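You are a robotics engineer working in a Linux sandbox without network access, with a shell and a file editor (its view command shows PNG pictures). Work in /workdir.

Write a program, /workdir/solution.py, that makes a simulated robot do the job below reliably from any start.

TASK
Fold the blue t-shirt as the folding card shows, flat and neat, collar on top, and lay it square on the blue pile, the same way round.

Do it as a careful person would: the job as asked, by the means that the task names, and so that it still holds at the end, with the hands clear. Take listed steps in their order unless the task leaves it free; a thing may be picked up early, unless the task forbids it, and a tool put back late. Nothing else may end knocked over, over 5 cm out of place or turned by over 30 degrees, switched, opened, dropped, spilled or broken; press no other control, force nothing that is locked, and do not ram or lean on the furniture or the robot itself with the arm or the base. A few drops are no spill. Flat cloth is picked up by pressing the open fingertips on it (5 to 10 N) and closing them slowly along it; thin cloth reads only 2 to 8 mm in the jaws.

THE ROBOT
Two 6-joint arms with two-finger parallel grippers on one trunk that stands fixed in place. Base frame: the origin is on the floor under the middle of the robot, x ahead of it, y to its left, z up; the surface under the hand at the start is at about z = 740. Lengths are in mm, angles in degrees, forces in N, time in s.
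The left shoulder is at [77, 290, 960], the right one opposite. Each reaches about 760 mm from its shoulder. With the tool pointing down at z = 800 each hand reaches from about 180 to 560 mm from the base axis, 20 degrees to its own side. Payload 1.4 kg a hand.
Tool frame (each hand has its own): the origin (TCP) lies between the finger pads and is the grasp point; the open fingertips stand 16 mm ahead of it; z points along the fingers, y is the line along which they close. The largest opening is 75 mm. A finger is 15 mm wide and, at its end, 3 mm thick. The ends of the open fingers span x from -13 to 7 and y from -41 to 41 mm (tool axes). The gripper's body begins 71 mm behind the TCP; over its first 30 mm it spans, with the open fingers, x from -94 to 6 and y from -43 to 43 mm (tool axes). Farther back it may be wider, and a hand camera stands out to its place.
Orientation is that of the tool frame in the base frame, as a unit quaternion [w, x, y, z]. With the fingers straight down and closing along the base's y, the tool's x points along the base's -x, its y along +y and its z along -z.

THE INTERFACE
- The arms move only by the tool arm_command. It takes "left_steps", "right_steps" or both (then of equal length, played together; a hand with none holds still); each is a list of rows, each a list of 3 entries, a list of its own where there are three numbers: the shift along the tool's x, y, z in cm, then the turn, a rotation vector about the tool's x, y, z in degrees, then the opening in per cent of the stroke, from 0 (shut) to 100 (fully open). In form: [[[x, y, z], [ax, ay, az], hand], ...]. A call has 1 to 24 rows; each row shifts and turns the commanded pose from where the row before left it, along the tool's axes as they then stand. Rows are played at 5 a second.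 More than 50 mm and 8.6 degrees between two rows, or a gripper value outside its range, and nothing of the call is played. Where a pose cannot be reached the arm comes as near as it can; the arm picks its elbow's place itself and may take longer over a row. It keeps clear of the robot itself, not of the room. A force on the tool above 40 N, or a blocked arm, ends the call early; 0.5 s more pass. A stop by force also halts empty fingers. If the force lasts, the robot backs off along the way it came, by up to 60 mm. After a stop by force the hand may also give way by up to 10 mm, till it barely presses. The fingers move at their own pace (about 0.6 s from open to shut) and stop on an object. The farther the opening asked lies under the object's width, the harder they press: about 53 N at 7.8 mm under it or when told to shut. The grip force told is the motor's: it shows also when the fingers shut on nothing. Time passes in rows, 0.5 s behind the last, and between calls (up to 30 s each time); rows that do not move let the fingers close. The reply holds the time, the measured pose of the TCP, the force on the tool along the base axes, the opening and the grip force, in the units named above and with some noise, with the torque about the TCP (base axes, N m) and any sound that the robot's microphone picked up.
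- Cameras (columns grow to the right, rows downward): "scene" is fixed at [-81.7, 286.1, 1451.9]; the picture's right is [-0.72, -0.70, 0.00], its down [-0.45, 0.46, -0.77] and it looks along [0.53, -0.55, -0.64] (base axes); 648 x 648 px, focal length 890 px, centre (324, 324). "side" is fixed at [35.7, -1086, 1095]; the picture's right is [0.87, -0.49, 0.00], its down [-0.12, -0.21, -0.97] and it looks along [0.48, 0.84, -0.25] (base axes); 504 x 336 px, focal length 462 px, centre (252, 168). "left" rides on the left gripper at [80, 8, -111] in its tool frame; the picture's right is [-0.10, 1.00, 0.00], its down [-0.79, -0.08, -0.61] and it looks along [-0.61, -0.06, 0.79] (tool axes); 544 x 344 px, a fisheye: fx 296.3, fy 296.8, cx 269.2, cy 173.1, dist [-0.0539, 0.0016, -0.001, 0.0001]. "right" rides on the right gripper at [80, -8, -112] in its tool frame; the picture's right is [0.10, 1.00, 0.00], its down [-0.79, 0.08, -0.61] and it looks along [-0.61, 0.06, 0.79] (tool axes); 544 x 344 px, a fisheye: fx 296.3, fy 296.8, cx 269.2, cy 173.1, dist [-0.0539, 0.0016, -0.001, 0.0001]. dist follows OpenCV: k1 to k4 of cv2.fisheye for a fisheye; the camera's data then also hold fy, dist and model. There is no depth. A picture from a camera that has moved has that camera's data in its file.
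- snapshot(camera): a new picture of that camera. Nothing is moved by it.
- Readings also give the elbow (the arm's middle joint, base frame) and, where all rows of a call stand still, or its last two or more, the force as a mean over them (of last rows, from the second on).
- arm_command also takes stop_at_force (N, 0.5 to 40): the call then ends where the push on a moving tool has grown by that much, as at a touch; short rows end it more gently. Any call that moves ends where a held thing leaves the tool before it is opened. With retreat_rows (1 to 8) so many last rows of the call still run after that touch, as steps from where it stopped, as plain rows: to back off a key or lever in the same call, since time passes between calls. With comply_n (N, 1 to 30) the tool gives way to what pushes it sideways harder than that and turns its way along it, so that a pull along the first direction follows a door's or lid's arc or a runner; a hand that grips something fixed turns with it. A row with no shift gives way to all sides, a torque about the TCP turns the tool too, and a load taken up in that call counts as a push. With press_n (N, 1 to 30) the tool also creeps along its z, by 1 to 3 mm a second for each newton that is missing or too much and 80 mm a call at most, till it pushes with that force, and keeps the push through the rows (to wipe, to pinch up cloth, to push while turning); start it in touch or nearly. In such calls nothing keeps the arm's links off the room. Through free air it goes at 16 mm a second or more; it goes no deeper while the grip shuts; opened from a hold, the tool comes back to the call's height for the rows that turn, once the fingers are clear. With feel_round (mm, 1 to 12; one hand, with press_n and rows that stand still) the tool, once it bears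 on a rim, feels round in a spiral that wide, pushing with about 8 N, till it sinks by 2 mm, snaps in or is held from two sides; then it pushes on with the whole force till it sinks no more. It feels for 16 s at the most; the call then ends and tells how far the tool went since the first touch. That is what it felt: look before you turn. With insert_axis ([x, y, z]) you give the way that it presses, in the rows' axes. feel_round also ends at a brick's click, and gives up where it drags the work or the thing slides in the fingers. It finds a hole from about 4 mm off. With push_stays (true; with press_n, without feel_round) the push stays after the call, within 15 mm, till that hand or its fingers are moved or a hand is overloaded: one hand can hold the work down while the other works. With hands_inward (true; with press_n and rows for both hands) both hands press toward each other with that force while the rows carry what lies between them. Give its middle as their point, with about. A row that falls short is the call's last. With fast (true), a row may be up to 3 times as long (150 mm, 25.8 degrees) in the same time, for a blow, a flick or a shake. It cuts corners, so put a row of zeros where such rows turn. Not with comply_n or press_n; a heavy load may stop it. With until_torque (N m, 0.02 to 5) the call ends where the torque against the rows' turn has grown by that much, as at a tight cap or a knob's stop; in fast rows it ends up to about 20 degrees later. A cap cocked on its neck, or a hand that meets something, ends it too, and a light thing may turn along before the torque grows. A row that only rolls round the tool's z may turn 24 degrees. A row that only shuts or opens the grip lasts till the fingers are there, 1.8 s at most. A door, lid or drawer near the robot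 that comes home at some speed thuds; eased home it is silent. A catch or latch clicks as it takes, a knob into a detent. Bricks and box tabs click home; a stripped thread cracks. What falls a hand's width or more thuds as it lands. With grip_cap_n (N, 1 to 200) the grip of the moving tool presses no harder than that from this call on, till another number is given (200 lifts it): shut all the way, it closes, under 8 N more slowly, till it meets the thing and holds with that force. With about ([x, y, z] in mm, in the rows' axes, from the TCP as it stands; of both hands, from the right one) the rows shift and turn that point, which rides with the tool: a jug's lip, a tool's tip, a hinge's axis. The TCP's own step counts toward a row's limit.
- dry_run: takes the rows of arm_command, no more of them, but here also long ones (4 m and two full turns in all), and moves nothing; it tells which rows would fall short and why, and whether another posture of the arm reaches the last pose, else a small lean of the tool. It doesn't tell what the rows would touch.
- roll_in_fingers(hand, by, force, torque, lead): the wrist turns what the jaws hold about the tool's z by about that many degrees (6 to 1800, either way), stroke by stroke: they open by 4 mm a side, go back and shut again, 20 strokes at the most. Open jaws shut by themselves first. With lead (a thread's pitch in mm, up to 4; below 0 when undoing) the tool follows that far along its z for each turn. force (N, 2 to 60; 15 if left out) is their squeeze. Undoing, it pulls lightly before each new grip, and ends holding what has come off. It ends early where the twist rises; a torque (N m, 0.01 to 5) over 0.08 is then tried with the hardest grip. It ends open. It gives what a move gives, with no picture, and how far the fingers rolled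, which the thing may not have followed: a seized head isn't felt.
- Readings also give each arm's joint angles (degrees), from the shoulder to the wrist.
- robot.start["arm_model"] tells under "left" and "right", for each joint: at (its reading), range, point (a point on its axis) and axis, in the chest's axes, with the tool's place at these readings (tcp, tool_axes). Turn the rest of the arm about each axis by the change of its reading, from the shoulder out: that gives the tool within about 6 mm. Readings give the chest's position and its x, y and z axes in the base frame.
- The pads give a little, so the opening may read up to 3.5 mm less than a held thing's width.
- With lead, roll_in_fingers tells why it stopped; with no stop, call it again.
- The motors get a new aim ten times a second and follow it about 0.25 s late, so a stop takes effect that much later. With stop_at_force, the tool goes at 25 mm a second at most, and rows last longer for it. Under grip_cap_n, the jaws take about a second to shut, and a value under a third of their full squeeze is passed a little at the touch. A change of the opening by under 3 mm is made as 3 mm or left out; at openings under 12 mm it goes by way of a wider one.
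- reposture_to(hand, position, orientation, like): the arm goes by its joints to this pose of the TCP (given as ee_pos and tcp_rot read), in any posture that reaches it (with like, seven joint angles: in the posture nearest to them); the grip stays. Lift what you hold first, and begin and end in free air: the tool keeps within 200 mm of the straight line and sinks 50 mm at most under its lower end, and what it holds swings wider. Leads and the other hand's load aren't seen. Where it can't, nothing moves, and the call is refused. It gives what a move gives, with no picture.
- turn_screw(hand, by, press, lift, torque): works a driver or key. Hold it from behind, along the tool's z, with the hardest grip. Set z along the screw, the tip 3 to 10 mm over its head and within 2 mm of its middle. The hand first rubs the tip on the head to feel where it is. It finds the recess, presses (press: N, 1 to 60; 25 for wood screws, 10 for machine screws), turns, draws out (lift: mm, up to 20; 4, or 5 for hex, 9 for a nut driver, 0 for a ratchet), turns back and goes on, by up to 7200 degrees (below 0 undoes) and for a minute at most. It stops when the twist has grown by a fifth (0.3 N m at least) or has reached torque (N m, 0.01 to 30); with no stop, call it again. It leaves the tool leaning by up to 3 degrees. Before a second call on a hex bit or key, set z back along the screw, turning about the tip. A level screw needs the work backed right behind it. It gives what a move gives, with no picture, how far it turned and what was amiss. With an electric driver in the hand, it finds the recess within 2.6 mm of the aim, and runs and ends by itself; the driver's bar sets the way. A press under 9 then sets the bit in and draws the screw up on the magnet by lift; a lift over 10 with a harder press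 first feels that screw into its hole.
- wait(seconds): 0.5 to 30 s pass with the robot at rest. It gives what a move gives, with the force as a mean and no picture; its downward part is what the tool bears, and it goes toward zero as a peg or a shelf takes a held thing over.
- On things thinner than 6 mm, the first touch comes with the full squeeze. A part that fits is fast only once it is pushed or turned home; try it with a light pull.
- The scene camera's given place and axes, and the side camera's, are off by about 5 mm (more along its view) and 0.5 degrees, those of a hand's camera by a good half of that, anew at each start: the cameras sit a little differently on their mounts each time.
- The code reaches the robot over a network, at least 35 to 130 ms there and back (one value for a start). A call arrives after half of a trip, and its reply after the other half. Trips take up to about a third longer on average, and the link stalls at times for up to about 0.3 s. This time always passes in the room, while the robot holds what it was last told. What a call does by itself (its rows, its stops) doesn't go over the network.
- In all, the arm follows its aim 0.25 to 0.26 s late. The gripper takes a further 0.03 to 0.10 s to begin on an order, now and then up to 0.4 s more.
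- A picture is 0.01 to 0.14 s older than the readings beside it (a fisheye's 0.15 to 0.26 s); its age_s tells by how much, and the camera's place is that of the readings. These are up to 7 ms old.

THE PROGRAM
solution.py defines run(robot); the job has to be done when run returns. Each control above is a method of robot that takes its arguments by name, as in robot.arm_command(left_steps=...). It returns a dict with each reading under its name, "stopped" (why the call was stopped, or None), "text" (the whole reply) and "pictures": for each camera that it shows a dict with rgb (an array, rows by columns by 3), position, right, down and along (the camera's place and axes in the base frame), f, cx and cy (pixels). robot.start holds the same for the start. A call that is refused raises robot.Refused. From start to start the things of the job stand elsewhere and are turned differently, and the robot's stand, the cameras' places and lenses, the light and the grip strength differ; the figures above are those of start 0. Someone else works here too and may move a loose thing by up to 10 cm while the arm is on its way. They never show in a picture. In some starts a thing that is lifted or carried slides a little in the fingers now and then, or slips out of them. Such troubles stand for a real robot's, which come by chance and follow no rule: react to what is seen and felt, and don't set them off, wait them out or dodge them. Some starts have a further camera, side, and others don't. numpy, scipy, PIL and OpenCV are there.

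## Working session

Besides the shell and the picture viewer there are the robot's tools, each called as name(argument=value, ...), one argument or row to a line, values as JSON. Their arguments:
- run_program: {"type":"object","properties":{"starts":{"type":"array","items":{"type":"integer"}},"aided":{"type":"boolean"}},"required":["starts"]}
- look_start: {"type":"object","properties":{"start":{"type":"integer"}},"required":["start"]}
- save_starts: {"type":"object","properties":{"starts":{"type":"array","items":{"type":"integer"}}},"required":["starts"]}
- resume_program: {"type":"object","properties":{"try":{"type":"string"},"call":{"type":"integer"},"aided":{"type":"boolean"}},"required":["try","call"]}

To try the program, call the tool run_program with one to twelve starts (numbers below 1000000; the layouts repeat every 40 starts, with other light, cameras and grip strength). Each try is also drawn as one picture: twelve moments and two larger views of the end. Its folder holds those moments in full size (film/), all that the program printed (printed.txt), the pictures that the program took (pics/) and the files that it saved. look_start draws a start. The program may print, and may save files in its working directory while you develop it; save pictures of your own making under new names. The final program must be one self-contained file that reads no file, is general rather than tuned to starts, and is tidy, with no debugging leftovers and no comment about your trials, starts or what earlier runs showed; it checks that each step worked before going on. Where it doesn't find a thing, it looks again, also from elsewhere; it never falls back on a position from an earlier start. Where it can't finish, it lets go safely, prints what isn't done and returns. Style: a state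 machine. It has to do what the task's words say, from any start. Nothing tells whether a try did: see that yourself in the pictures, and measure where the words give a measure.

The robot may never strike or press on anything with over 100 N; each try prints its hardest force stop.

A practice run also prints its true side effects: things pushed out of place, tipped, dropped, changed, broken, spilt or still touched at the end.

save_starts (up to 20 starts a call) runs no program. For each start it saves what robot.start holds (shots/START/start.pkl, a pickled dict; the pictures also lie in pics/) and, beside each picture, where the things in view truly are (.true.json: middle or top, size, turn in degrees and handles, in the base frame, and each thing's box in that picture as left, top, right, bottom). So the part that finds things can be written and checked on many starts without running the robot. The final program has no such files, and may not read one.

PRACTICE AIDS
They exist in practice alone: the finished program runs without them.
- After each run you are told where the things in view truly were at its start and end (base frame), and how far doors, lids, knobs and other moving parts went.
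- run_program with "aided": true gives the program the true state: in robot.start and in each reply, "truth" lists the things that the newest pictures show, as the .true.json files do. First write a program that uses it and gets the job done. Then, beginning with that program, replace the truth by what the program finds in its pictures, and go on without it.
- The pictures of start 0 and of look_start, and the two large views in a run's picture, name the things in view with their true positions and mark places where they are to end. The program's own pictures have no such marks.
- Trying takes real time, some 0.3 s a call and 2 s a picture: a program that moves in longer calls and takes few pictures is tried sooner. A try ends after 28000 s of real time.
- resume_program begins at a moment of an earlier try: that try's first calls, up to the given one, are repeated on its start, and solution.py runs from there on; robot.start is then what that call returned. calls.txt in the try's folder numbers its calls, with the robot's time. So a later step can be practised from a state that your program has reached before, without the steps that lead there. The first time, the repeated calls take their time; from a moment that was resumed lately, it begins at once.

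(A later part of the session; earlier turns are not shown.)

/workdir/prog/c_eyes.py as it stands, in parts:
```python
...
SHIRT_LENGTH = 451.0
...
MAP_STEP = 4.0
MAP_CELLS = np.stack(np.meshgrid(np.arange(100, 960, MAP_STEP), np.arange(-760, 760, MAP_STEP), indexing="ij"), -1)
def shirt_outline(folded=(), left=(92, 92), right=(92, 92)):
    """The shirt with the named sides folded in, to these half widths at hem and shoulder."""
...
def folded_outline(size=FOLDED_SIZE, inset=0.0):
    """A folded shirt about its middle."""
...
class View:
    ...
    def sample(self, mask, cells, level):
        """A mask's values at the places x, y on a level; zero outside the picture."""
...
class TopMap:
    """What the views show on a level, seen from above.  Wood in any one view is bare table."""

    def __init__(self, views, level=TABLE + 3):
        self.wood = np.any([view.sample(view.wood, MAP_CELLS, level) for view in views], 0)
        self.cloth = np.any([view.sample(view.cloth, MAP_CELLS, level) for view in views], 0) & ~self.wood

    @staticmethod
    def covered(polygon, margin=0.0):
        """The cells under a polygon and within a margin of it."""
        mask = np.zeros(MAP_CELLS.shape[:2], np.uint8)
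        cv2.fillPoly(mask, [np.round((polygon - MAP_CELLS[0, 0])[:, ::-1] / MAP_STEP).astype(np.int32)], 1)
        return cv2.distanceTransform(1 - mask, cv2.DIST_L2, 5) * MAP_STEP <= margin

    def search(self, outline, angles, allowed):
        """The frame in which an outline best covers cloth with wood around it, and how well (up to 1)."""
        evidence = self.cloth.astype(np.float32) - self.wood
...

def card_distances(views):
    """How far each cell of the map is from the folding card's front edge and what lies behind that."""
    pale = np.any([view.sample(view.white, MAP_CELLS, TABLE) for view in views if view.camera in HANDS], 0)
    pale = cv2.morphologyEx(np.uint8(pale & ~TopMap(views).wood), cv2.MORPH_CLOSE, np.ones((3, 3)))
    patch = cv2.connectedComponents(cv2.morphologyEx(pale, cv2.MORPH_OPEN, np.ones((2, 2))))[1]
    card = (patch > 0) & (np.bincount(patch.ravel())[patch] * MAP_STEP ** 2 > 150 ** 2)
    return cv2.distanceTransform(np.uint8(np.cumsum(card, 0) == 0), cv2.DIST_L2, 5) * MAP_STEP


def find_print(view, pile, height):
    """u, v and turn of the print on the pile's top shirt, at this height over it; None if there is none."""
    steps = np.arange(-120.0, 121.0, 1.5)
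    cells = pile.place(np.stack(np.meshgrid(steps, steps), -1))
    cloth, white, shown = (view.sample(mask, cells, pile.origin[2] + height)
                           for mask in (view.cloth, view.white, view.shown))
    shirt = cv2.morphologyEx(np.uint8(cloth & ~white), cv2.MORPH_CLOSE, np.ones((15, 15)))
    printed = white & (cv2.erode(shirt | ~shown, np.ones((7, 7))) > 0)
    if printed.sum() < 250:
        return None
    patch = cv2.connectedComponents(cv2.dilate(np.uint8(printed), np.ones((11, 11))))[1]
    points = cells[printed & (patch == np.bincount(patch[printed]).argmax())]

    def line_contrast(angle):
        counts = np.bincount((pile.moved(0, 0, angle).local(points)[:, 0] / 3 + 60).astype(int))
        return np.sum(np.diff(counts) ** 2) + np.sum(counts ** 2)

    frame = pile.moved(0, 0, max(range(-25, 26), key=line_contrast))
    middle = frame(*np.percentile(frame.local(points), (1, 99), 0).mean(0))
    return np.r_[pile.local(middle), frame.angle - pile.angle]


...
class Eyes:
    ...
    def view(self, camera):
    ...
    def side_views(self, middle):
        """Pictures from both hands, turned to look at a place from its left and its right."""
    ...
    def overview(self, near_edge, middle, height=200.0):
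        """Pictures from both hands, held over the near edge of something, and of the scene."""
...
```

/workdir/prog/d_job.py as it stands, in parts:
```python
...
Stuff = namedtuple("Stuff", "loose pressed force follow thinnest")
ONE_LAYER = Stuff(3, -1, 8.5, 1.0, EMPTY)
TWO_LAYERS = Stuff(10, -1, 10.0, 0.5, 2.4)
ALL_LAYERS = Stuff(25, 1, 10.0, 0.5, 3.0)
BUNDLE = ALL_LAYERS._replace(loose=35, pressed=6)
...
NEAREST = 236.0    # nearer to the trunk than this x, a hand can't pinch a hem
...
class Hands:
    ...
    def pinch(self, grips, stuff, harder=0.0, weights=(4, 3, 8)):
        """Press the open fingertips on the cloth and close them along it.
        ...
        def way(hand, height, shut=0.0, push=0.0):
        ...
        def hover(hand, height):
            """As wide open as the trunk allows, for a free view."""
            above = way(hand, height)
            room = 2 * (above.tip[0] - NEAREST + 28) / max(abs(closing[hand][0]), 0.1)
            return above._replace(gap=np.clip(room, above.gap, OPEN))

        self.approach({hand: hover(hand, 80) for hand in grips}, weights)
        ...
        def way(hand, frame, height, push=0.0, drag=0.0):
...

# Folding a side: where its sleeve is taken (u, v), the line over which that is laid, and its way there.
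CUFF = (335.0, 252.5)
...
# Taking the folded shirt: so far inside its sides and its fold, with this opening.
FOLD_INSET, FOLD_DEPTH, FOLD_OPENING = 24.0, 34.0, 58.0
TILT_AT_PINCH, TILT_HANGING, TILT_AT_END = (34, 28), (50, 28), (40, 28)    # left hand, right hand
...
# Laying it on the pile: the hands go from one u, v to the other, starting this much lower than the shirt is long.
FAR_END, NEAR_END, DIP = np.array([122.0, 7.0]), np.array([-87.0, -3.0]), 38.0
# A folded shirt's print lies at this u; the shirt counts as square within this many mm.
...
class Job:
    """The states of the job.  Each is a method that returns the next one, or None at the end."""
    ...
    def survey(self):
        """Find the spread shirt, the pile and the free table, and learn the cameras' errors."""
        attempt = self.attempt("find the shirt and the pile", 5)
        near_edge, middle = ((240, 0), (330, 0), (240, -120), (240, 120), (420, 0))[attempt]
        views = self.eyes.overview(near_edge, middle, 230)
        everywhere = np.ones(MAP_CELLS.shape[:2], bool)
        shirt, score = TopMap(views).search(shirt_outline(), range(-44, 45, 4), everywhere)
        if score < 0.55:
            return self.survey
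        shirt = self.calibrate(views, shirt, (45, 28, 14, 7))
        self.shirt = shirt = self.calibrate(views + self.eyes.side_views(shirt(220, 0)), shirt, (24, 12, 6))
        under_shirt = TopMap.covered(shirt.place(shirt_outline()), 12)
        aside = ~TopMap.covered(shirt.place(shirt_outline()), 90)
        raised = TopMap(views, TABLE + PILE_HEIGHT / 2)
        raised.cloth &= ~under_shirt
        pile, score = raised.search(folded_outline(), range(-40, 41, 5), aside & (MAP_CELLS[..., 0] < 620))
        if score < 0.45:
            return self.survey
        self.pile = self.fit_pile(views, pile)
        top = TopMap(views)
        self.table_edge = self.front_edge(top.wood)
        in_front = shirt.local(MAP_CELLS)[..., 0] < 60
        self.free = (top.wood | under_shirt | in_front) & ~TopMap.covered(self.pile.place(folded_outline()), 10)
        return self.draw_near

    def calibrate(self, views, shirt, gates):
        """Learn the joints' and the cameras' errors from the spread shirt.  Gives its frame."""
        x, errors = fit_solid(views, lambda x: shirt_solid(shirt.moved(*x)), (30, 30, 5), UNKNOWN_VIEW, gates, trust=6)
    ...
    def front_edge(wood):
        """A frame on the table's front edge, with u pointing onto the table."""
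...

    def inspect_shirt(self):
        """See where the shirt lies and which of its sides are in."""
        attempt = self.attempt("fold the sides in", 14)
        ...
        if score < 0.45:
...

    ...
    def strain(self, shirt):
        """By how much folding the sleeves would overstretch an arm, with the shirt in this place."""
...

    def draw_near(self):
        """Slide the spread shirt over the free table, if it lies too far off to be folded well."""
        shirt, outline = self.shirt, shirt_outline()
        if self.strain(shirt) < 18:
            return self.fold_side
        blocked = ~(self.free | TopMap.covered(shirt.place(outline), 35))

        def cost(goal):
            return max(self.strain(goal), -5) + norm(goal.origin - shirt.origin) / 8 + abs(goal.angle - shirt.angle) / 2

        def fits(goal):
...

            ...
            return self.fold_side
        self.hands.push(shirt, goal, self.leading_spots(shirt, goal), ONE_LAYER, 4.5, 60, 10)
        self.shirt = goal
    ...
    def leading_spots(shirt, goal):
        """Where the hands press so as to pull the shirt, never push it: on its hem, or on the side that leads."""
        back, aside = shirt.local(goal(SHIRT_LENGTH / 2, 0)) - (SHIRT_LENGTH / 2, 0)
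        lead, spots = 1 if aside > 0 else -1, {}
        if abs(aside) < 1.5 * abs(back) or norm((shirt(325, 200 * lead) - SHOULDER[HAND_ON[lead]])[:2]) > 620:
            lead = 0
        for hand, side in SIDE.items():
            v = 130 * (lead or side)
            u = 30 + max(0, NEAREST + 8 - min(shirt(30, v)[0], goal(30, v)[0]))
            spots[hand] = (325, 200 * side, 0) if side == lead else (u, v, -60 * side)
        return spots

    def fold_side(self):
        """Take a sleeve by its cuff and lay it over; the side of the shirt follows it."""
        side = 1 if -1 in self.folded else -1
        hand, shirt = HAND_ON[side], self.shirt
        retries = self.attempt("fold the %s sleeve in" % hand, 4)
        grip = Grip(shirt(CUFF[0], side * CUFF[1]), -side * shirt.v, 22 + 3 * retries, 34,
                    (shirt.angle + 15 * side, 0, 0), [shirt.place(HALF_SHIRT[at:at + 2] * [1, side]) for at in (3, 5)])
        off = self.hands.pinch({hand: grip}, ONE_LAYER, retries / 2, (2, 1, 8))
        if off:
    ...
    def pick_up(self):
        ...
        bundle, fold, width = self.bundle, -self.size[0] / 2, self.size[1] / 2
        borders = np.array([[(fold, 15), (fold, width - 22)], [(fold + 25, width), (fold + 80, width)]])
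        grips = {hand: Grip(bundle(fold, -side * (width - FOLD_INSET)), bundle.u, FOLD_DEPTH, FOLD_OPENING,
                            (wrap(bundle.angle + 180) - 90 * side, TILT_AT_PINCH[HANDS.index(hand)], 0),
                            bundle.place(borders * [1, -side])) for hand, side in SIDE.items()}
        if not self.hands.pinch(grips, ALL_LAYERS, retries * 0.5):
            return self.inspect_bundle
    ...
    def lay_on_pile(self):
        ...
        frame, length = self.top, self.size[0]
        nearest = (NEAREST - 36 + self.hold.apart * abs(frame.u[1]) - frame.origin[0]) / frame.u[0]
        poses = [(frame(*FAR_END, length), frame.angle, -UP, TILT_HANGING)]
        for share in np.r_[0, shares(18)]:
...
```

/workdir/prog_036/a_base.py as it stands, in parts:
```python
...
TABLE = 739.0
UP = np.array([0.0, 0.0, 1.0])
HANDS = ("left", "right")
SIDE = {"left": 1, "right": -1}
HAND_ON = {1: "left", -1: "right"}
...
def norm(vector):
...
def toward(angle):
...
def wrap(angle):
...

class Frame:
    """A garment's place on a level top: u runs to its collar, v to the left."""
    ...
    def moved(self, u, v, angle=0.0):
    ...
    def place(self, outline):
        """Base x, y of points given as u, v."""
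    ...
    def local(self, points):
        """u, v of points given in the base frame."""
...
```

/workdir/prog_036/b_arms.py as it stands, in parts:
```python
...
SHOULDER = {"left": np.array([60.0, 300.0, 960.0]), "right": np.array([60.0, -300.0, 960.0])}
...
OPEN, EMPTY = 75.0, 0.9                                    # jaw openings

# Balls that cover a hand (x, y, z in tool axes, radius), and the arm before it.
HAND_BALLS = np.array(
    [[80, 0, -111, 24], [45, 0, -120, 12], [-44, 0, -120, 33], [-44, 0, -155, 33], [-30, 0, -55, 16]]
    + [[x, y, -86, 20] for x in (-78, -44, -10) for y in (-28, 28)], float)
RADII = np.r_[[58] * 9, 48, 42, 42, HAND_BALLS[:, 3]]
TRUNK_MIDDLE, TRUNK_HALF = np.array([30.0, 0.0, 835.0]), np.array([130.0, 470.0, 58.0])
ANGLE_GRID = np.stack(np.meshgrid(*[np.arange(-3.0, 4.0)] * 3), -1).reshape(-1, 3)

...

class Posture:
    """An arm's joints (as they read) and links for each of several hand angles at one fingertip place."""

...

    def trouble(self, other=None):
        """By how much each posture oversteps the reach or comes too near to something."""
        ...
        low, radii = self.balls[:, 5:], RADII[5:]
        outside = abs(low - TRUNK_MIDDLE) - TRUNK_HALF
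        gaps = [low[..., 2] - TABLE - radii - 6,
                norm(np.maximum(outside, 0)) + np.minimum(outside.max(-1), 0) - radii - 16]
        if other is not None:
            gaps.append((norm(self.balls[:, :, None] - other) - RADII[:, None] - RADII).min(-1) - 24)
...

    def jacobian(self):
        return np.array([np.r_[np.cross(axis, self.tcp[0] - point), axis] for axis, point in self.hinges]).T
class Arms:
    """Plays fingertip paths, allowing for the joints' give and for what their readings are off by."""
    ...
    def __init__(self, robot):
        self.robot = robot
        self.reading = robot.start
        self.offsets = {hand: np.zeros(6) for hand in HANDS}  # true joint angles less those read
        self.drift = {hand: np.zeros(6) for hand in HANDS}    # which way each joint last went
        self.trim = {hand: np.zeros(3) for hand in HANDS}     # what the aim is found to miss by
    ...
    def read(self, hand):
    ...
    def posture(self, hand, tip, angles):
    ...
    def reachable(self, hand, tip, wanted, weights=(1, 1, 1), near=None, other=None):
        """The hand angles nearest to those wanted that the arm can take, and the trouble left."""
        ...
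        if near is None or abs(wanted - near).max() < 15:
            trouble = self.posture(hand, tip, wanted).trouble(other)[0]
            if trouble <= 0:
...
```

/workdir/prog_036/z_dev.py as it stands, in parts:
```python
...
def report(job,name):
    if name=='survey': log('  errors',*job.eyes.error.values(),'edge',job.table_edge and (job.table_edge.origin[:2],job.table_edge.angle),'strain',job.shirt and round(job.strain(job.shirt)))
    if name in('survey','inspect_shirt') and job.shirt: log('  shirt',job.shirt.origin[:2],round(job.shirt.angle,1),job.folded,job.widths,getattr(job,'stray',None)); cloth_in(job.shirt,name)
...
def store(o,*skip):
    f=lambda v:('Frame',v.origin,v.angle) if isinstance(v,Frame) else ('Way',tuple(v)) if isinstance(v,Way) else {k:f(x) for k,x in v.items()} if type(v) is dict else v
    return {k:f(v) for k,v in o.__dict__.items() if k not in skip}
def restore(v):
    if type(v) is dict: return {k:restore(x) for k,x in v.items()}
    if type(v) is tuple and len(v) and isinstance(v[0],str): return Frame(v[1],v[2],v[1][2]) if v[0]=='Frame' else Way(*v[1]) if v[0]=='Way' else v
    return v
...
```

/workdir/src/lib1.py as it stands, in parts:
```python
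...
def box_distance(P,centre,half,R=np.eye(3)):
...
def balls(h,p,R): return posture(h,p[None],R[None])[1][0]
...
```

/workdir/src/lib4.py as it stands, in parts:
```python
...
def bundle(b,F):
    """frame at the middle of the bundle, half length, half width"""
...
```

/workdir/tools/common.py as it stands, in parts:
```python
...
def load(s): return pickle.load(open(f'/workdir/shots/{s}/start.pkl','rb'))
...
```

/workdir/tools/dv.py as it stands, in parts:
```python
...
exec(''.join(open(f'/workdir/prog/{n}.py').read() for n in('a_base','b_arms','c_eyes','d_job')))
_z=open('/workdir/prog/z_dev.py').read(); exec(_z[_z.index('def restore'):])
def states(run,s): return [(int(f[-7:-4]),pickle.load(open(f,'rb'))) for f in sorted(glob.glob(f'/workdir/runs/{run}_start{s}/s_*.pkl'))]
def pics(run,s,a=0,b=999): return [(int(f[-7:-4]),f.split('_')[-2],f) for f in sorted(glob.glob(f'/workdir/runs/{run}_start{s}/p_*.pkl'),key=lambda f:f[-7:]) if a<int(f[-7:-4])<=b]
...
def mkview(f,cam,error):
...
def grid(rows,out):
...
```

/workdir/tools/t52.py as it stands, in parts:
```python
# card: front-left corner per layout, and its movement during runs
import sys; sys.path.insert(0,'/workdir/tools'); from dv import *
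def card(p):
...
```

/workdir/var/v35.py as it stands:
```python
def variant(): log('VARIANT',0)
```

```bash
cd /workdir; python3 - <<'E'
p='prog/c_eyes.py'; s=open(p).read()
a=s.index('def card_distances'); b=s.index('def find_print')
s=s[:a]+'''def front_edge(mask):
    """A frame on the straight front edge of a patch of the map, with u pointing into the patch."""
    mask = cv2.morphologyEx(np.uint8(mask), cv2.MORPH_OPEN, np.ones((3, 3))) > 0
    columns = np.nonzero(mask.any(0))[0]
    fronts = MAP_CELLS[mask.argmax(0)[columns], columns]
    best = None, -1
    for angle in np.arange(-25, 25.1, 0.5):
        depth = fronts @ toward(angle)[:2]
        support = np.sum(depth < depth.min() + 7)
        if support > best[1]:
            best = Frame(toward(angle) * (depth.min() + 3), angle), support
    return best[0]


def find_card(views, allowed):
    """The folding card, a large pale thing that stands on the table; None if there is none."""
    pale = np.any([view.sample(view.white, MAP_CELLS, TABLE) for view in views], 0)
    pale = cv2.morphologyEx(np.uint8(pale & allowed), cv2.MORPH_CLOSE, np.ones((7, 7)))
    patch = cv2.connectedComponents(cv2.morphologyEx(pale, cv2.MORPH_OPEN, np.ones((3, 3))))[1]
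    areas = np.bincount(patch[patch > 0], minlength=1) * MAP_STEP ** 2
    if areas.max() < 150 ** 2:
        return None
    card = patch == areas.argmax()
    edge = front_edge(card)
    u, v = edge.local(MAP_CELLS[card]).T
    left, right = v[u < 16].max(), v[u < 16].min()
    return Card(edge.moved(0, (left + right) / 2), (left - right) / 2 + MAP_STEP)


'''+s[b:]
open(p,'w').write(s)
p='prog/b_arms.py'; s=open(p).read()
s=s.replace('''class Posture:
''','''class Card(namedtuple("Card", "foot half_width")):
    """The folding card: it leans back from its front edge, on whose middle the frame foot lies."""

    def distance(self, points):
        """How far points are from it, below zero inside it."""
        u, v = np.moveaxis(self.foot.local(points), -1, 0)
        front = (points[..., 2] - TABLE) * np.sin(CARD_LEAN) - u * np.cos(CARD_LEAN)
        return box_distance(np.stack([front, abs(v) - self.half_width], -1))


class Posture:
''')
s=s.replace('''ANGLE_GRID =''','''CARD_LEAN = np.radians(23)
ANGLE_GRID =''')
s=s.replace('''    def trouble(self, other=None):''','''    def trouble(self, card, other):''')
s=s.replace('''        outside = abs(low - TRUNK_MIDDLE) - TRUNK_HALF
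        gaps = [low[..., 2] - TABLE - radii - 6,
                norm(np.maximum(outside, 0)) + np.minimum(outside.max(-1), 0) - radii - 16]
''','''        gaps = [low[..., 2] - TABLE - radii - 6, box_distance(abs(low - TRUNK_MIDDLE) - TRUNK_HALF) - radii - 16]
        if card is not None:
            gaps.append(card.distance(low) - radii - 16)
''')
s=s.replace(".trouble(other)",".trouble(self.card, other)")
s=s.replace('''        self.reading = robot.start
''','''        self.reading = robot.start
        self.card = None                                      # to keep clear of, once it is found
''')
open(p,'w').write(s)
p='prog/a_base.py'; s=open(p).read()
s=s.replace('''class Frame:''','''def box_distance(outside):
    """Distance from a box, given how far a point is outside each pair of its faces."""
    return norm(np.maximum(outside, 0)) + np.minimum(outside.max(-1), 0)


class Frame:''')
open(p,'w').write(s)
p='prog/d_job.py'; s=open(p).read()
a=s.index('    @staticmethod\n    def front_edge'); b=s.index('    def inspect_shirt')
s=s[:a]+s[b:]
s=s.replace("self.front_edge(top.wood)","front_edge(top.wood)")
open(p,'w').write(s)
E
cat > tools/t53.py <<'E'
import sys; sys.path.insert(0,'/workdir/tools'); from dv import *
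O=pickle.load(open('/workdir/v/cards.pkl','rb')); ims=[]
TR={22:(715,-432,-89),20:(686,-494,-86),33:(633,-429,-75),19:(681,-410,-94),15:(652,-420,-101),36:(682,-495,-84),39:(685,-372,-87),6:(633,-501,-91)}
for l,o in sorted(O.items()):
    run,s=o['run'],o['s']; st=states(run,s); D=st[1][1]; err=restore(D['eyes'])['error']; J=restore(D['job'])
    vs=[mkview(f,c,err) for _,c,f in pics(run,s,0,st[1][0])]; top=TopMap(vs); sh=J['shirt']
    allowed=~top.wood&~TopMap.covered(sh.place(shirt_outline()),4)&~TopMap.covered(J['pile'].place(folded_outline()),20)&(MAP_CELLS[...,0]>400)
    c=find_card(vs,allowed); o['card']=c and (c.foot.origin,c.foot.angle,c.half_width); o['err']=err
    im=np.full(allowed.shape+(3,),60,np.uint8); im[top.wood]=(90,150,200); im[top.cloth]=(200,110,50); im[np.any([v.sample(v.white,MAP_CELLS,TABLE) for v in vs],0)&allowed]=255
    if c:
        w=c.half_width; cv2.polylines(im,[np.round((c.foot.place(np.array([(0,w),(0,-w),(240,-w),(240,w)]))-MAP_CELLS[0,0])[:,::-1]/MAP_STEP).astype(np.int32)],1,(0,0,255))
        print(l,c.foot.origin[:2].round(),c.foot.angle,round(2*w),'cuff',round(c.distance(sh(CUFF[0],-CUFF[1]))),(c.foot.local(np.array(TR[l],float)).round(),TR[l][2]+90) if l in TR else '',end=' | ')
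    im=np.ascontiguousarray(im[70:,:250][::-1,::-1]); cv2.putText(im,str(l),(3,135),0,.45,(0,255,255),1); ims.append(im)
pickle.dump(O,open('/workdir/v/cards.pkl','wb'))
grid([ims[i:i+5] for i in range(0,len(ims),5)],'/workdir/v/cards.png')
E
python3 tools/t53.py
```

```text
1 [ 715. -310.] -9.0 421 cuff 69  | 2 [ 743. -459.] 4.5 438 cuff 100  | 5 [ 621. -394.] 1.0 436 cuff 32  | 6 [ 544. -514.] -1.0 436 cuff 140 (array([89., 14.]), -1) | 8 [ 614. -397.] -6.0 432 cuff 38  | 9 [ 587. -581.] -9.0 370 cuff 153  | 10 [ 534. -562.] 3.0 405 cuff 55  | 11 [ 500. -526.] -3.0 429 cuff 129  | 12 [ 610. -423.] -9.0 439 cuff 40  | 13 [ 600. -563.] 9.5 412 cuff 144  | 14 [ 663. -447.] 6.0 455 cuff 42  | 15 [ 561. -439.] -10.0 524 cuff 90 (array([86., 35.]), -11) | 16 [ 625. -583.] 16.0 386 cuff 106  | 18 [ 667. -440.] 0.5 440 cuff 79  | 19 [ 579. -412.] 0.0 432 cuff 23 (array([102.,   2.]), -4) | 20 [ 608. -521.] 4.0 450 cuff 75 (array([80., 21.]), 4) | 21 [ 669. -529.] 8.0 437 cuff 90  | 22 [ 603. -430.] 6.0 442 cuff 1 (array([111., -14.]), 1) | 23 [ 547. -496.] 16.5 433 cuff 66  | 25 [ 594. -549.] 7.0 436 cuff 137  | 26 [ 504. -500.] -1.5 528 cuff 134  | 27 [ 567. -530.] 2.0 429 cuff 45  | 28 [ 516. -510.] -2.0 429 cuff 68  | 29 [ 571. -482.] 12.5 437 cuff 72  | 30 [ 595. -461.] -2.5 436 cuff 104  | 31 [ 662. -450.] 9.5 439 cuff 106  | 32 [ 642. -444.] 12.0 431 cuff 50  | 33 [ 551. -455.] 15.0 429 cuff 157 (array([86.,  4.]), 15) | 35 [ 668. -408.] -9.0 427 cuff 62  | 36 [ 584. -517.] 6.0 442 cuff 91 (array([99., 12.]), 6) | 37 [ 633. -463.] 8.0 434 cuff 77  | 38 [ 581. -434.] -1.5 428 cuff 90  | 39 [ 596. -378.] 2.0 428 cuff 22 (array([90.,  3.]), 3) | 
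```

View /workdir/v/cards.png

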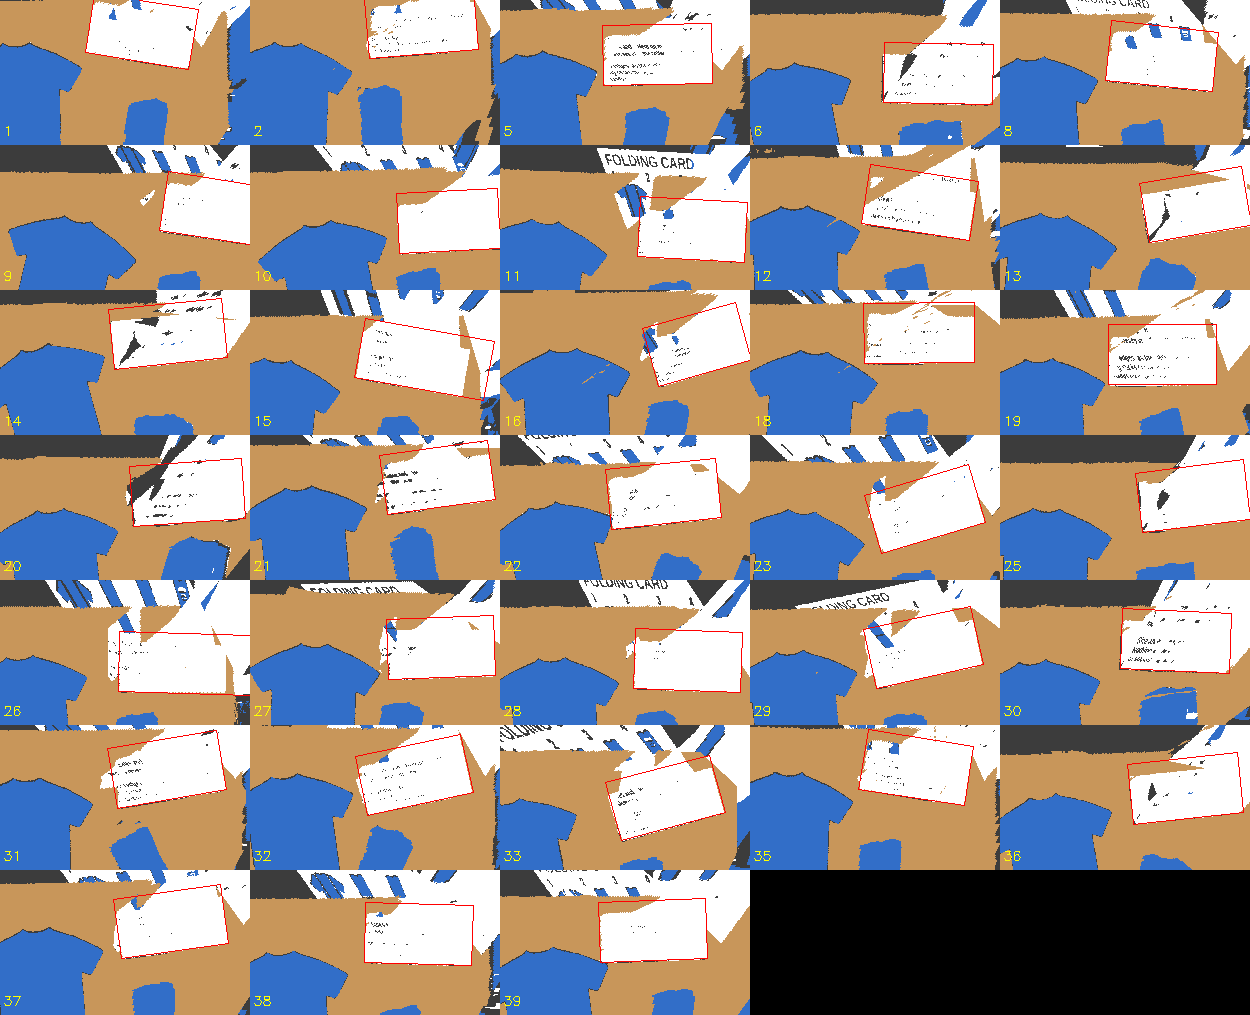

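```bash
cd /workdir; sed -i 's/CARD_LEAN = np.radians(23)/CARD_LEAN = np.radians(18)/' prog/b_arms.py; cat > tools/t54.py <<'E'
import sys; sys.path.insert(0,'/workdir/tools'); from dv import *
np.set_printoptions(precision=0,suppress=True)
O=pickle.load(open('/workdir/v/cards.pkl','rb'))
class R: pass
r=R(); r.start=pickle.load(open('/workdir/shots/0/start.pkl','rb'))
for l,o in sorted(O.items(),key=lambda x:Card(Frame(*x[1]['card'][:2]),x[1]['card'][2]).distance(Frame(*x[1]['shirt'])(CUFF[0],-CUFF[1]))):
    A=Arms(r); sh=Frame(*o['shirt']); c=Card(Frame(*o['card'][:2]),o['card'][2]); e=sh(CUFF[0],-CUFF[1]); tip=e+11*sh.v-8*UP; w=(sh.angle-15,0,0)
    a0=A.reachable('right',tip,w,(2,1,8)); g0=(c.distance(A.posture('right',tip,a0[0]).balls[0])-RADII).min(); A.card=c; a1=A.reachable('right',tip,w,(2,1,8))
    j=Job.__new__(Job); j.arms=A
    if g0<25: print(l,'cuff',round(c.distance(e)),'hem x',round(min(sh(0,166)[0],sh(0,-166)[0])),'strain',round(j.strain(sh)),'was',a0[0]-(sh.angle-15,0,0),'gap',round(g0),'now',a1[0]-(sh.angle-15,0,0),round(a1[1]))
E
python3 tools/t54.py
```

```text
22 cuff 1 hem x 199 strain 0 was [ 0. 21.  0.] gap -41 now [-34.  44.   2.] 3
39 cuff 22 hem x 171 strain -33 was [ 0. 11.  0.] gap -23 now [ 0. 27.  0.] -1
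19 cuff 23 hem x 222 strain 12 was [ 0. 15.  0.] gap -23 now [-4. 32.  0.] 0
5 cuff 32 hem x 279 strain 77 was [ 0. 36.  0.] gap -5 now [-6. 44. -4.] 2
8 cuff 38 hem x 266 strain 64 was [ 4. 28.  0.] gap 15 now [ 0. 30.  0.] -2
12 cuff 41 hem x 257 strain 24 was [ 0. 20.  0.] gap 22 now [ 0. 20.  0.] -2
14 cuff 42 hem x 249 strain 68 was [ 4. 38.  0.] gap 5 now [-8. 43. -2.] 0
27 cuff 45 hem x 246 strain -9 was [ 0. 11.  0.] gap -9 now [-5. 35.  0.] 0
32 cuff 50 hem x 286 strain 69 was [ 4. 38.  0.] gap 14 now [ 3. 37. -2.] -1
10 cuff 55 hem x 171 strain -21 was [ 0. 10.  0.] gap 10 now [ 6. 10.  0.] 0
23 cuff 66 hem x 189 strain -26 was [0. 0. 0.] gap -13 now [ 3. 24.  0.] 0
28 cuff 68 hem x 186 strain -51 was [0. 2. 0.] gap 18 now [0. 2. 0.] -1
29 cuff 72 hem x 207 strain -4 was [ 0. 14.  0.] gap 17 now [ 0. 14.  0.] 0
20 cuff 75 hem x 193 strain -42 was [0. 8. 0.] gap 21 now [0. 8. 0.] 0
```

```bash
cd /workdir; python3 - <<'E'
p='prog/b_arms.py'; s=open(p).read()
s=s.replace('''    + [[x, y, -86, 20] for x in (-78, -44, -10) for y in (-28, 28)], float)''','''    + [[x, y, -86, 20] for x in (-78, -44, -10) for y in (-28, 28)] + [[-45, y, -52, 20] for y in (-35, 35)], float)''')
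s=s.replace("# Balls that cover a hand (x, y, z in tool axes, radius), and the arm before it.","# Balls that cover a half-open hand (x, y, z in tool axes, radius), and the arm before it.")
s=s.replace('''        if card is not None:
            gaps.append(card.distance(low) - radii - 16)
''','')
s=s.replace('''        gaps = [low[..., 2] - TABLE - radii - 6, box_distance(abs(low - TRUNK_MIDDLE) - TRUNK_HALF) - radii - 16]
''','''        gaps = [low[..., 2] - TABLE - radii - 6, box_distance(abs(low - TRUNK_MIDDLE) - TRUNK_HALF) - radii - 16,
                self.card_gaps(card)]
''')
s=s.replace('''    def jacobian(self):''','''    def card_gaps(self, card):
        """The room that each ball has to spare before it comes too near to the card."""
        return card.distance(self.balls) - RADII - 14

    def jacobian(self):''')
s=s.replace('''        self.card = None                                      # to keep clear of, once it is found
''','''        self.card = NO_CARD
''')
s=s.replace('''class Posture:
''','''NO_CARD = Card(Frame((2000, 0), 0), 0)


class Posture:
''')
open(p,'w').write(s)
p='prog/c_eyes.py'; s=open(p).read()
s=s.replace('''a large pale thing that stands on the table; None if there is none."""''','''a large pale thing that stands on the table."""''')
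s=s.replace('''    if areas.max() < 150 ** 2:
        return None''','''    if areas.max() < 150 ** 2:
        return NO_CARD''')
open(p,'w').write(s)
E
python3 tools/t54.py
```

```text
22 cuff 1 hem x 199 strain 0 was [ 0. 21.  0.] gap -45 now [-26.  48.   2.] 11
39 cuff 22 hem x 171 strain -33 was [ 0. 11.  0.] gap -23 now [ 2. 25.  0.] 0
19 cuff 23 hem x 222 strain 12 was [ 0. 15.  0.] gap -23 now [-4. 34.  0.] 0
5 cuff 32 hem x 279 strain 77 was [ 0. 36.  0.] gap -11 now [-16.  46.  -6.] 6
8 cuff 38 hem x 266 strain 64 was [ 4. 28.  0.] gap 10 now [-2. 30.  0.] -1
12 cuff 41 hem x 257 strain 24 was [ 0. 20.  0.] gap 22 now [ 0. 20.  0.] -2
14 cuff 42 hem x 249 strain 68 was [ 4. 38.  0.] gap -2 now [-15.  44.  -4.] 2
27 cuff 45 hem x 246 strain -9 was [ 0. 11.  0.] gap -9 now [-4. 39.  0.] 0
32 cuff 50 hem x 286 strain 69 was [ 4. 38.  0.] gap 8 now [-5. 40. -2.] -1
10 cuff 55 hem x 171 strain -21 was [ 0. 10.  0.] gap 7 now [10. 10. -2.] 0
23 cuff 66 hem x 189 strain -26 was [0. 0. 0.] gap -13 now [ 3. 22.  0.] 0
28 cuff 68 hem x 186 strain -51 was [0. 2. 0.] gap 17 now [0. 2. 0.] -1
29 cuff 72 hem x 207 strain -4 was [ 0. 14.  0.] gap 17 now [ 0. 14.  0.] 0
20 cuff 75 hem x 193 strain -42 was [0. 8. 0.] gap 21 now [0. 8. 0.] 0
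```

```bash
cd /workdir; python3 - <<'E'
p='prog/d_job.py'; s=open(p).read()
s=s.replace('''        views = self.eyes.overview(near_edge, middle, 230)
        everywhere''','''        views = self.eyes.overview(near_edge, middle, 230)
        everywhere''')
s=s.replace('''        self.shirt = shirt = self.calibrate(views + self.eyes.side_views(shirt(220, 0)), shirt, (24, 12, 6))
''','''        all_views = views + self.eyes.side_views(shirt(220, 0))
        self.shirt = shirt = self.calibrate(all_views, shirt, (24, 12, 6))
''')
s=s.replace('''        in_front = shirt.local(MAP_CELLS)[..., 0] < 60
        self.free = (top.wood | under_shirt | in_front) & ~TopMap.covered(self.pile.place(folded_outline()), 10)
''','''        in_front = shirt.local(MAP_CELLS)[..., 0] < 60
        under_pile = TopMap.covered(self.pile.place(folded_outline()), 10)
        self.free = (top.wood | under_shirt | in_front) & ~under_pile
        taken = TopMap(all_views).wood | TopMap.covered(shirt.place(shirt_outline()), 4) | under_pile
        self.arms.card = find_card(all_views, ~taken & (MAP_CELLS[..., 0] > 400))
''')
s=s.replace('''    def draw_near(self):
        """Slide the spread shirt over the free table, if it lies too far off to be folded well."""
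        shirt, outline = self.shirt, shirt_outline()
        if self.strain(shirt) < 18:
            return self.fold_side
''','''    def cuff_room(self, shirt):
        return min(self.arms.card.distance(shirt(CUFF[0], side * CUFF[1])) for side in (1, -1))

    def draw_near(self):
        """Slide the spread shirt over the free table, if it lies too far off or against the card."""
        shirt, outline = self.shirt, shirt_outline()
        if self.strain(shirt) < 18 and self.cuff_room(shirt) > 14:
            return self.fold_side
''')
s=s.replace('''            return max(self.strain(goal), -5) + norm(goal.origin - shirt.origin) / 8 + abs(goal.angle - shirt.angle) / 2
''','''            return (max(self.strain(goal), -5) + max(50 - self.cuff_room(goal), 0) * 0.7
                    + norm(goal.origin - shirt.origin) / 8 + abs(goal.angle - shirt.angle) / 2)
''')
s=s.replace('''            """As wide open as the trunk allows, for a free view."""
            above = way(hand, height)
            room = 2 * (above.tip[0] - NEAREST + 28) / max(abs(closing[hand][0]), 0.1)
            return above._replace(gap=np.clip(room, above.gap, OPEN))
''','''            """As wide open as the trunk and the card allow, for a free view."""
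            above, low = way(hand, height), way(hand, stuff.loose)
            by_trunk = (above.tip[0] - NEAREST + 28) / max(abs(closing[hand][0]), 0.1)
            by_card = 18 + arms.posture(hand, low.tip, low.angles).card_gaps(arms.card).min()
            return above._replace(gap=np.clip(2 * min(by_trunk, by_card), above.gap, OPEN))
''')
# firmer, deeper hold on the fold
s=s.replace("FOLD_INSET, FOLD_DEPTH, FOLD_OPENING = 24.0, 34.0, 58.0","FOLD_INSET, FOLD_DEPTH, FOLD_OPENING = 26.0, 40.0, 60.0")
s=s.replace("ALL_LAYERS = Stuff(25, 1, 10.0, 0.5, 3.0)","ALL_LAYERS = Stuff(25, 1, 11.5, 0.5, 3.9)")
s=s.replace("np.array([122.0, 7.0]), np.array([-87.0, -3.0]), 38.0","np.array([122.0, 7.0]), np.array([-83.0, -3.0]), 43.0")
s=s.replace('''FOLD_INSET)), bundle.u, FOLD_DEPTH, FOLD_OPENING,
                            (wrap(bundle.angle + 180) - 90 * side, TILT_AT_PINCH[HANDS.index(hand)], 0),
''','''FOLD_INSET)), bundle.u, depth, FOLD_OPENING,
                            (wrap(bundle.angle + 180) - 90 * side, TILT_AT_PINCH[HANDS.index(hand)], -2 * side),
''')
s=s.replace('''        borders = np.array([[(fold, 15), (fold, width - 22)], [(fold + 25, width), (fold + 80, width)]])
''','''        borders = np.array([[(fold, 15), (fold, width - 22)], [(fold + 25, width), (fold + 80, width)]])
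        depth = FOLD_DEPTH + 3 * min(retries, 2)
''')
s=s.replace("if not self.hands.pinch(grips, ALL_LAYERS, retries * 0.5):","if not self.hands.pinch(grips, ALL_LAYERS, retries * 0.7):")
open(p,'w').write(s)
p='prog/z_dev.py'; s=open(p).read()
s=s.replace("""'strain',job.shirt and round(job.strain(job.shirt)))""","""'strain',job.shirt and round(job.strain(job.shirt)),'card',job.arms.card.foot.origin[:2],job.arms.card.foot.angle,job.arms.card.half_width,job.shirt and round(job.cuff_room(job.shirt)))""")
s=s.replace("""if isinstance(v,Frame) else ('Way'""","""if isinstance(v,Frame) else ('Card',v.foot.origin,v.foot.angle,v.half_width) if isinstance(v,Card) else ('Way'""")
s=s.replace("""if v[0]=='Frame' else Way""","""if v[0]=='Frame' else Card(Frame(v[1],v[2]),v[3]) if v[0]=='Card' else Way""")
open(p,'w').write(s)
E
cat > tools/t55.py <<'E'
import sys; sys.path.insert(0,'/workdir/tools'); from dv import *
np.set_printoptions(precision=0,suppress=True)
O=pickle.load(open('/workdir/v/cards.pkl','rb'))
class R: pass
r=R(); r.start=pickle.load(open('/workdir/shots/0/start.pkl','rb'))
class H:
    def push(s,a,b,spots,*k): s.goal=b; s.spots=spots
for l,o in sorted(O.items()):
    J=restore(states(o['run'],o['s'])[1][1]['job']); res=[]
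    for card in (NO_CARD,Card(Frame(*o['card'][:2]),o['card'][2])):
        j=Job.__new__(Job); j.__dict__.update(J); j.arms=A=Arms(r); A.card=card; j.hands=H(); sh=j.shirt; t=time.time(); j.draw_near(); g=j.shirt
        A.card=Card(Frame(*o['card'][:2]),o['card'][2]); a=A.reachable('right',g(CUFF[0],-CUFF[1]+11,-8),(g.angle-15,0,0),(2,1,8))
        res.append('%s %d strain %d room %d A %s %s'%(sh.local(g.origin),g.angle-sh.angle,j.strain(g),j.cuff_room(g),a[0]-(g.angle-15,0,0),[s[0]>300 for s in j.hands.spots.values()] if g is not sh else ''))
    if g is not sh: print(l,res[0] if res[0]!=res[1] else '','->',res[1],'%.1fs'%(time.time()-t))
E
python3 tools/t55.py
```

```text
1  -> [-63. -98.] -8 strain 16 room 140 A [ 0. 12.  0.] [False, False] 0.2s
2  -> [-69. -23.] 4 strain 48 room 139 A [ 0. 24.  0.] [False, False] 0.3s
5  -> [-71.  -2.] -8 strain -4 room 57 A [ 0. 14.  0.] [False, False] 0.2s
6  -> [-22.  -6.] -4 strain -6 room 103 A [ 0. 17.  0.] [False, False] 0.3s
8  -> [-53. -46.] 0 strain -6 room 51 A [ 0. 14.  0.] [False, False] 0.2s
12  -> [-30.  -9.] 0 strain -5 room 67 A [ 0. 12.  0.] [False, False] 0.3s
14 [-43.  32.] -8 strain -7 room 34 A [ 0. 20.  0.] [False, False] -> [-58.  16.] -12 strain -30 room 58 A [ 3. 12.  0.] [False, False] 0.2s
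15  -> [-35. -54.] 0 strain -5 room 101 A [0. 0. 0.] [np.False_, True] 0.3s
21  -> [-42. -16.] 0 strain -4 room 76 A [ 0. 20.  0.] [False, False] 0.3s
22 [0. 0.] 0 strain 0 room 1 A [-26.  48.   2.]  -> [-8. 53.] 0 strain -4 room 53 A [-6. 34. -2.] [True, np.False_] 0.3s
26  -> [-15. -49.] 0 strain -5 room 83 A [ 0. 10.  0.] [np.False_, True] 0.2s
31  -> [-52. -79.] 0 strain 4 room 49 A [ 0. 15.  0.] [False, True] 0.3s
32  -> [-58.  18.] -8 strain 8 room 31 A [-1. 26.  0.] [False, False] 0.3s
33  -> [-37. -33.] -8 strain -9 room 84 A [0. 5. 0.] [np.False_, True] 0.2s
35  -> [-68. -72.] 4 strain 0 room 101 A [ 0. 15.  0.] [False, False] 0.3s
37  -> [-42. -27.] 0 strain -4 room 53 A [-3. 22.  0.] [False, False] 0.3s
```

```bash
cd /workdir; python3 - <<'E'
p='prog/d_job.py'; s=open(p).read()
a=s.index("        self.hands.push(shirt, goal, self.leading_spots"); b=s.index("    def fold_side(self):")
s=s[:a]+'''        back, aside = shirt.local(goal(SHIRT_LENGTH / 2, 0)) - (SHIRT_LENGTH / 2, 0)
        lead = int(np.sign(aside)) if abs(aside) > 1.5 * abs(back) else 0
        if lead and norm((shirt(SLEEVE_SPOT[0], lead * SLEEVE_SPOT[1]) - SHOULDER[HAND_ON[lead]])[:2]) > 620:
            self.pull(shirt.moved(back, 0), 0)
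        self.pull(goal, lead)
        return self.inspect_shirt

    def pull(self, goal, lead):
        """Slide the spread shirt by the edge that leads: a side (lead is 1 or -1), or else the hem."""
        spots = {}
        for hand, side in SIDE.items():
            u, v = HEM_SPOT[0], HEM_SPOT[1] * (lead or side)
            u += max(0, NEAREST + 8 - min(self.shirt(u, v)[0], goal(u, v)[0]))
            spots[hand] = (SLEEVE_SPOT[0], side * SLEEVE_SPOT[1], 0) if side == lead else (u, v, -60 * side)
        self.hands.push(self.shirt, goal, spots, ONE_LAYER, 4.5, 60, 10)
        self.shirt = goal

'''+s[b:]
s=s.replace('''# Folding a side: where''','''# Where a hand presses to slide the spread shirt (u, v).
HEM_SPOT, SLEEVE_SPOT = (30.0, 130.0), (325.0, 200.0)
# Folding a side: where''')
s=s.replace('''        nearest = (NEAREST - 36 + self.hold.apart * abs(frame.u[1]) - frame.origin[0]) / frame.u[0]
''','''        nearest = max((NEAREST - 36 + self.hold.apart * abs(frame.u[1]) - frame.origin[0]) / frame.u[0],
                      frame.local(self.pile(-128, 0))[0])
''')
open(p,'w').write(s)
E
awk 'length>120{print FILENAME":"FNR}' prog/[a-d]*.py; python3 tools/t55.py | cut -c1-120 | head -3; tools/mk.sh var/v35.py; cp -r prog prog_039
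```

```text
1  -> [-63. -98.] -8 strain 16 room 140 A [ 0. 12.  0.] [False, True] 0.3s
2  -> [-69. -23.] 4 strain 48 room 139 A [ 0. 24.  0.] [False, False] 0.4s
5  -> [-71.  -2.] -8 strain -4 room 57 A [ 0. 14.  0.] [False, False] 0.2s
```

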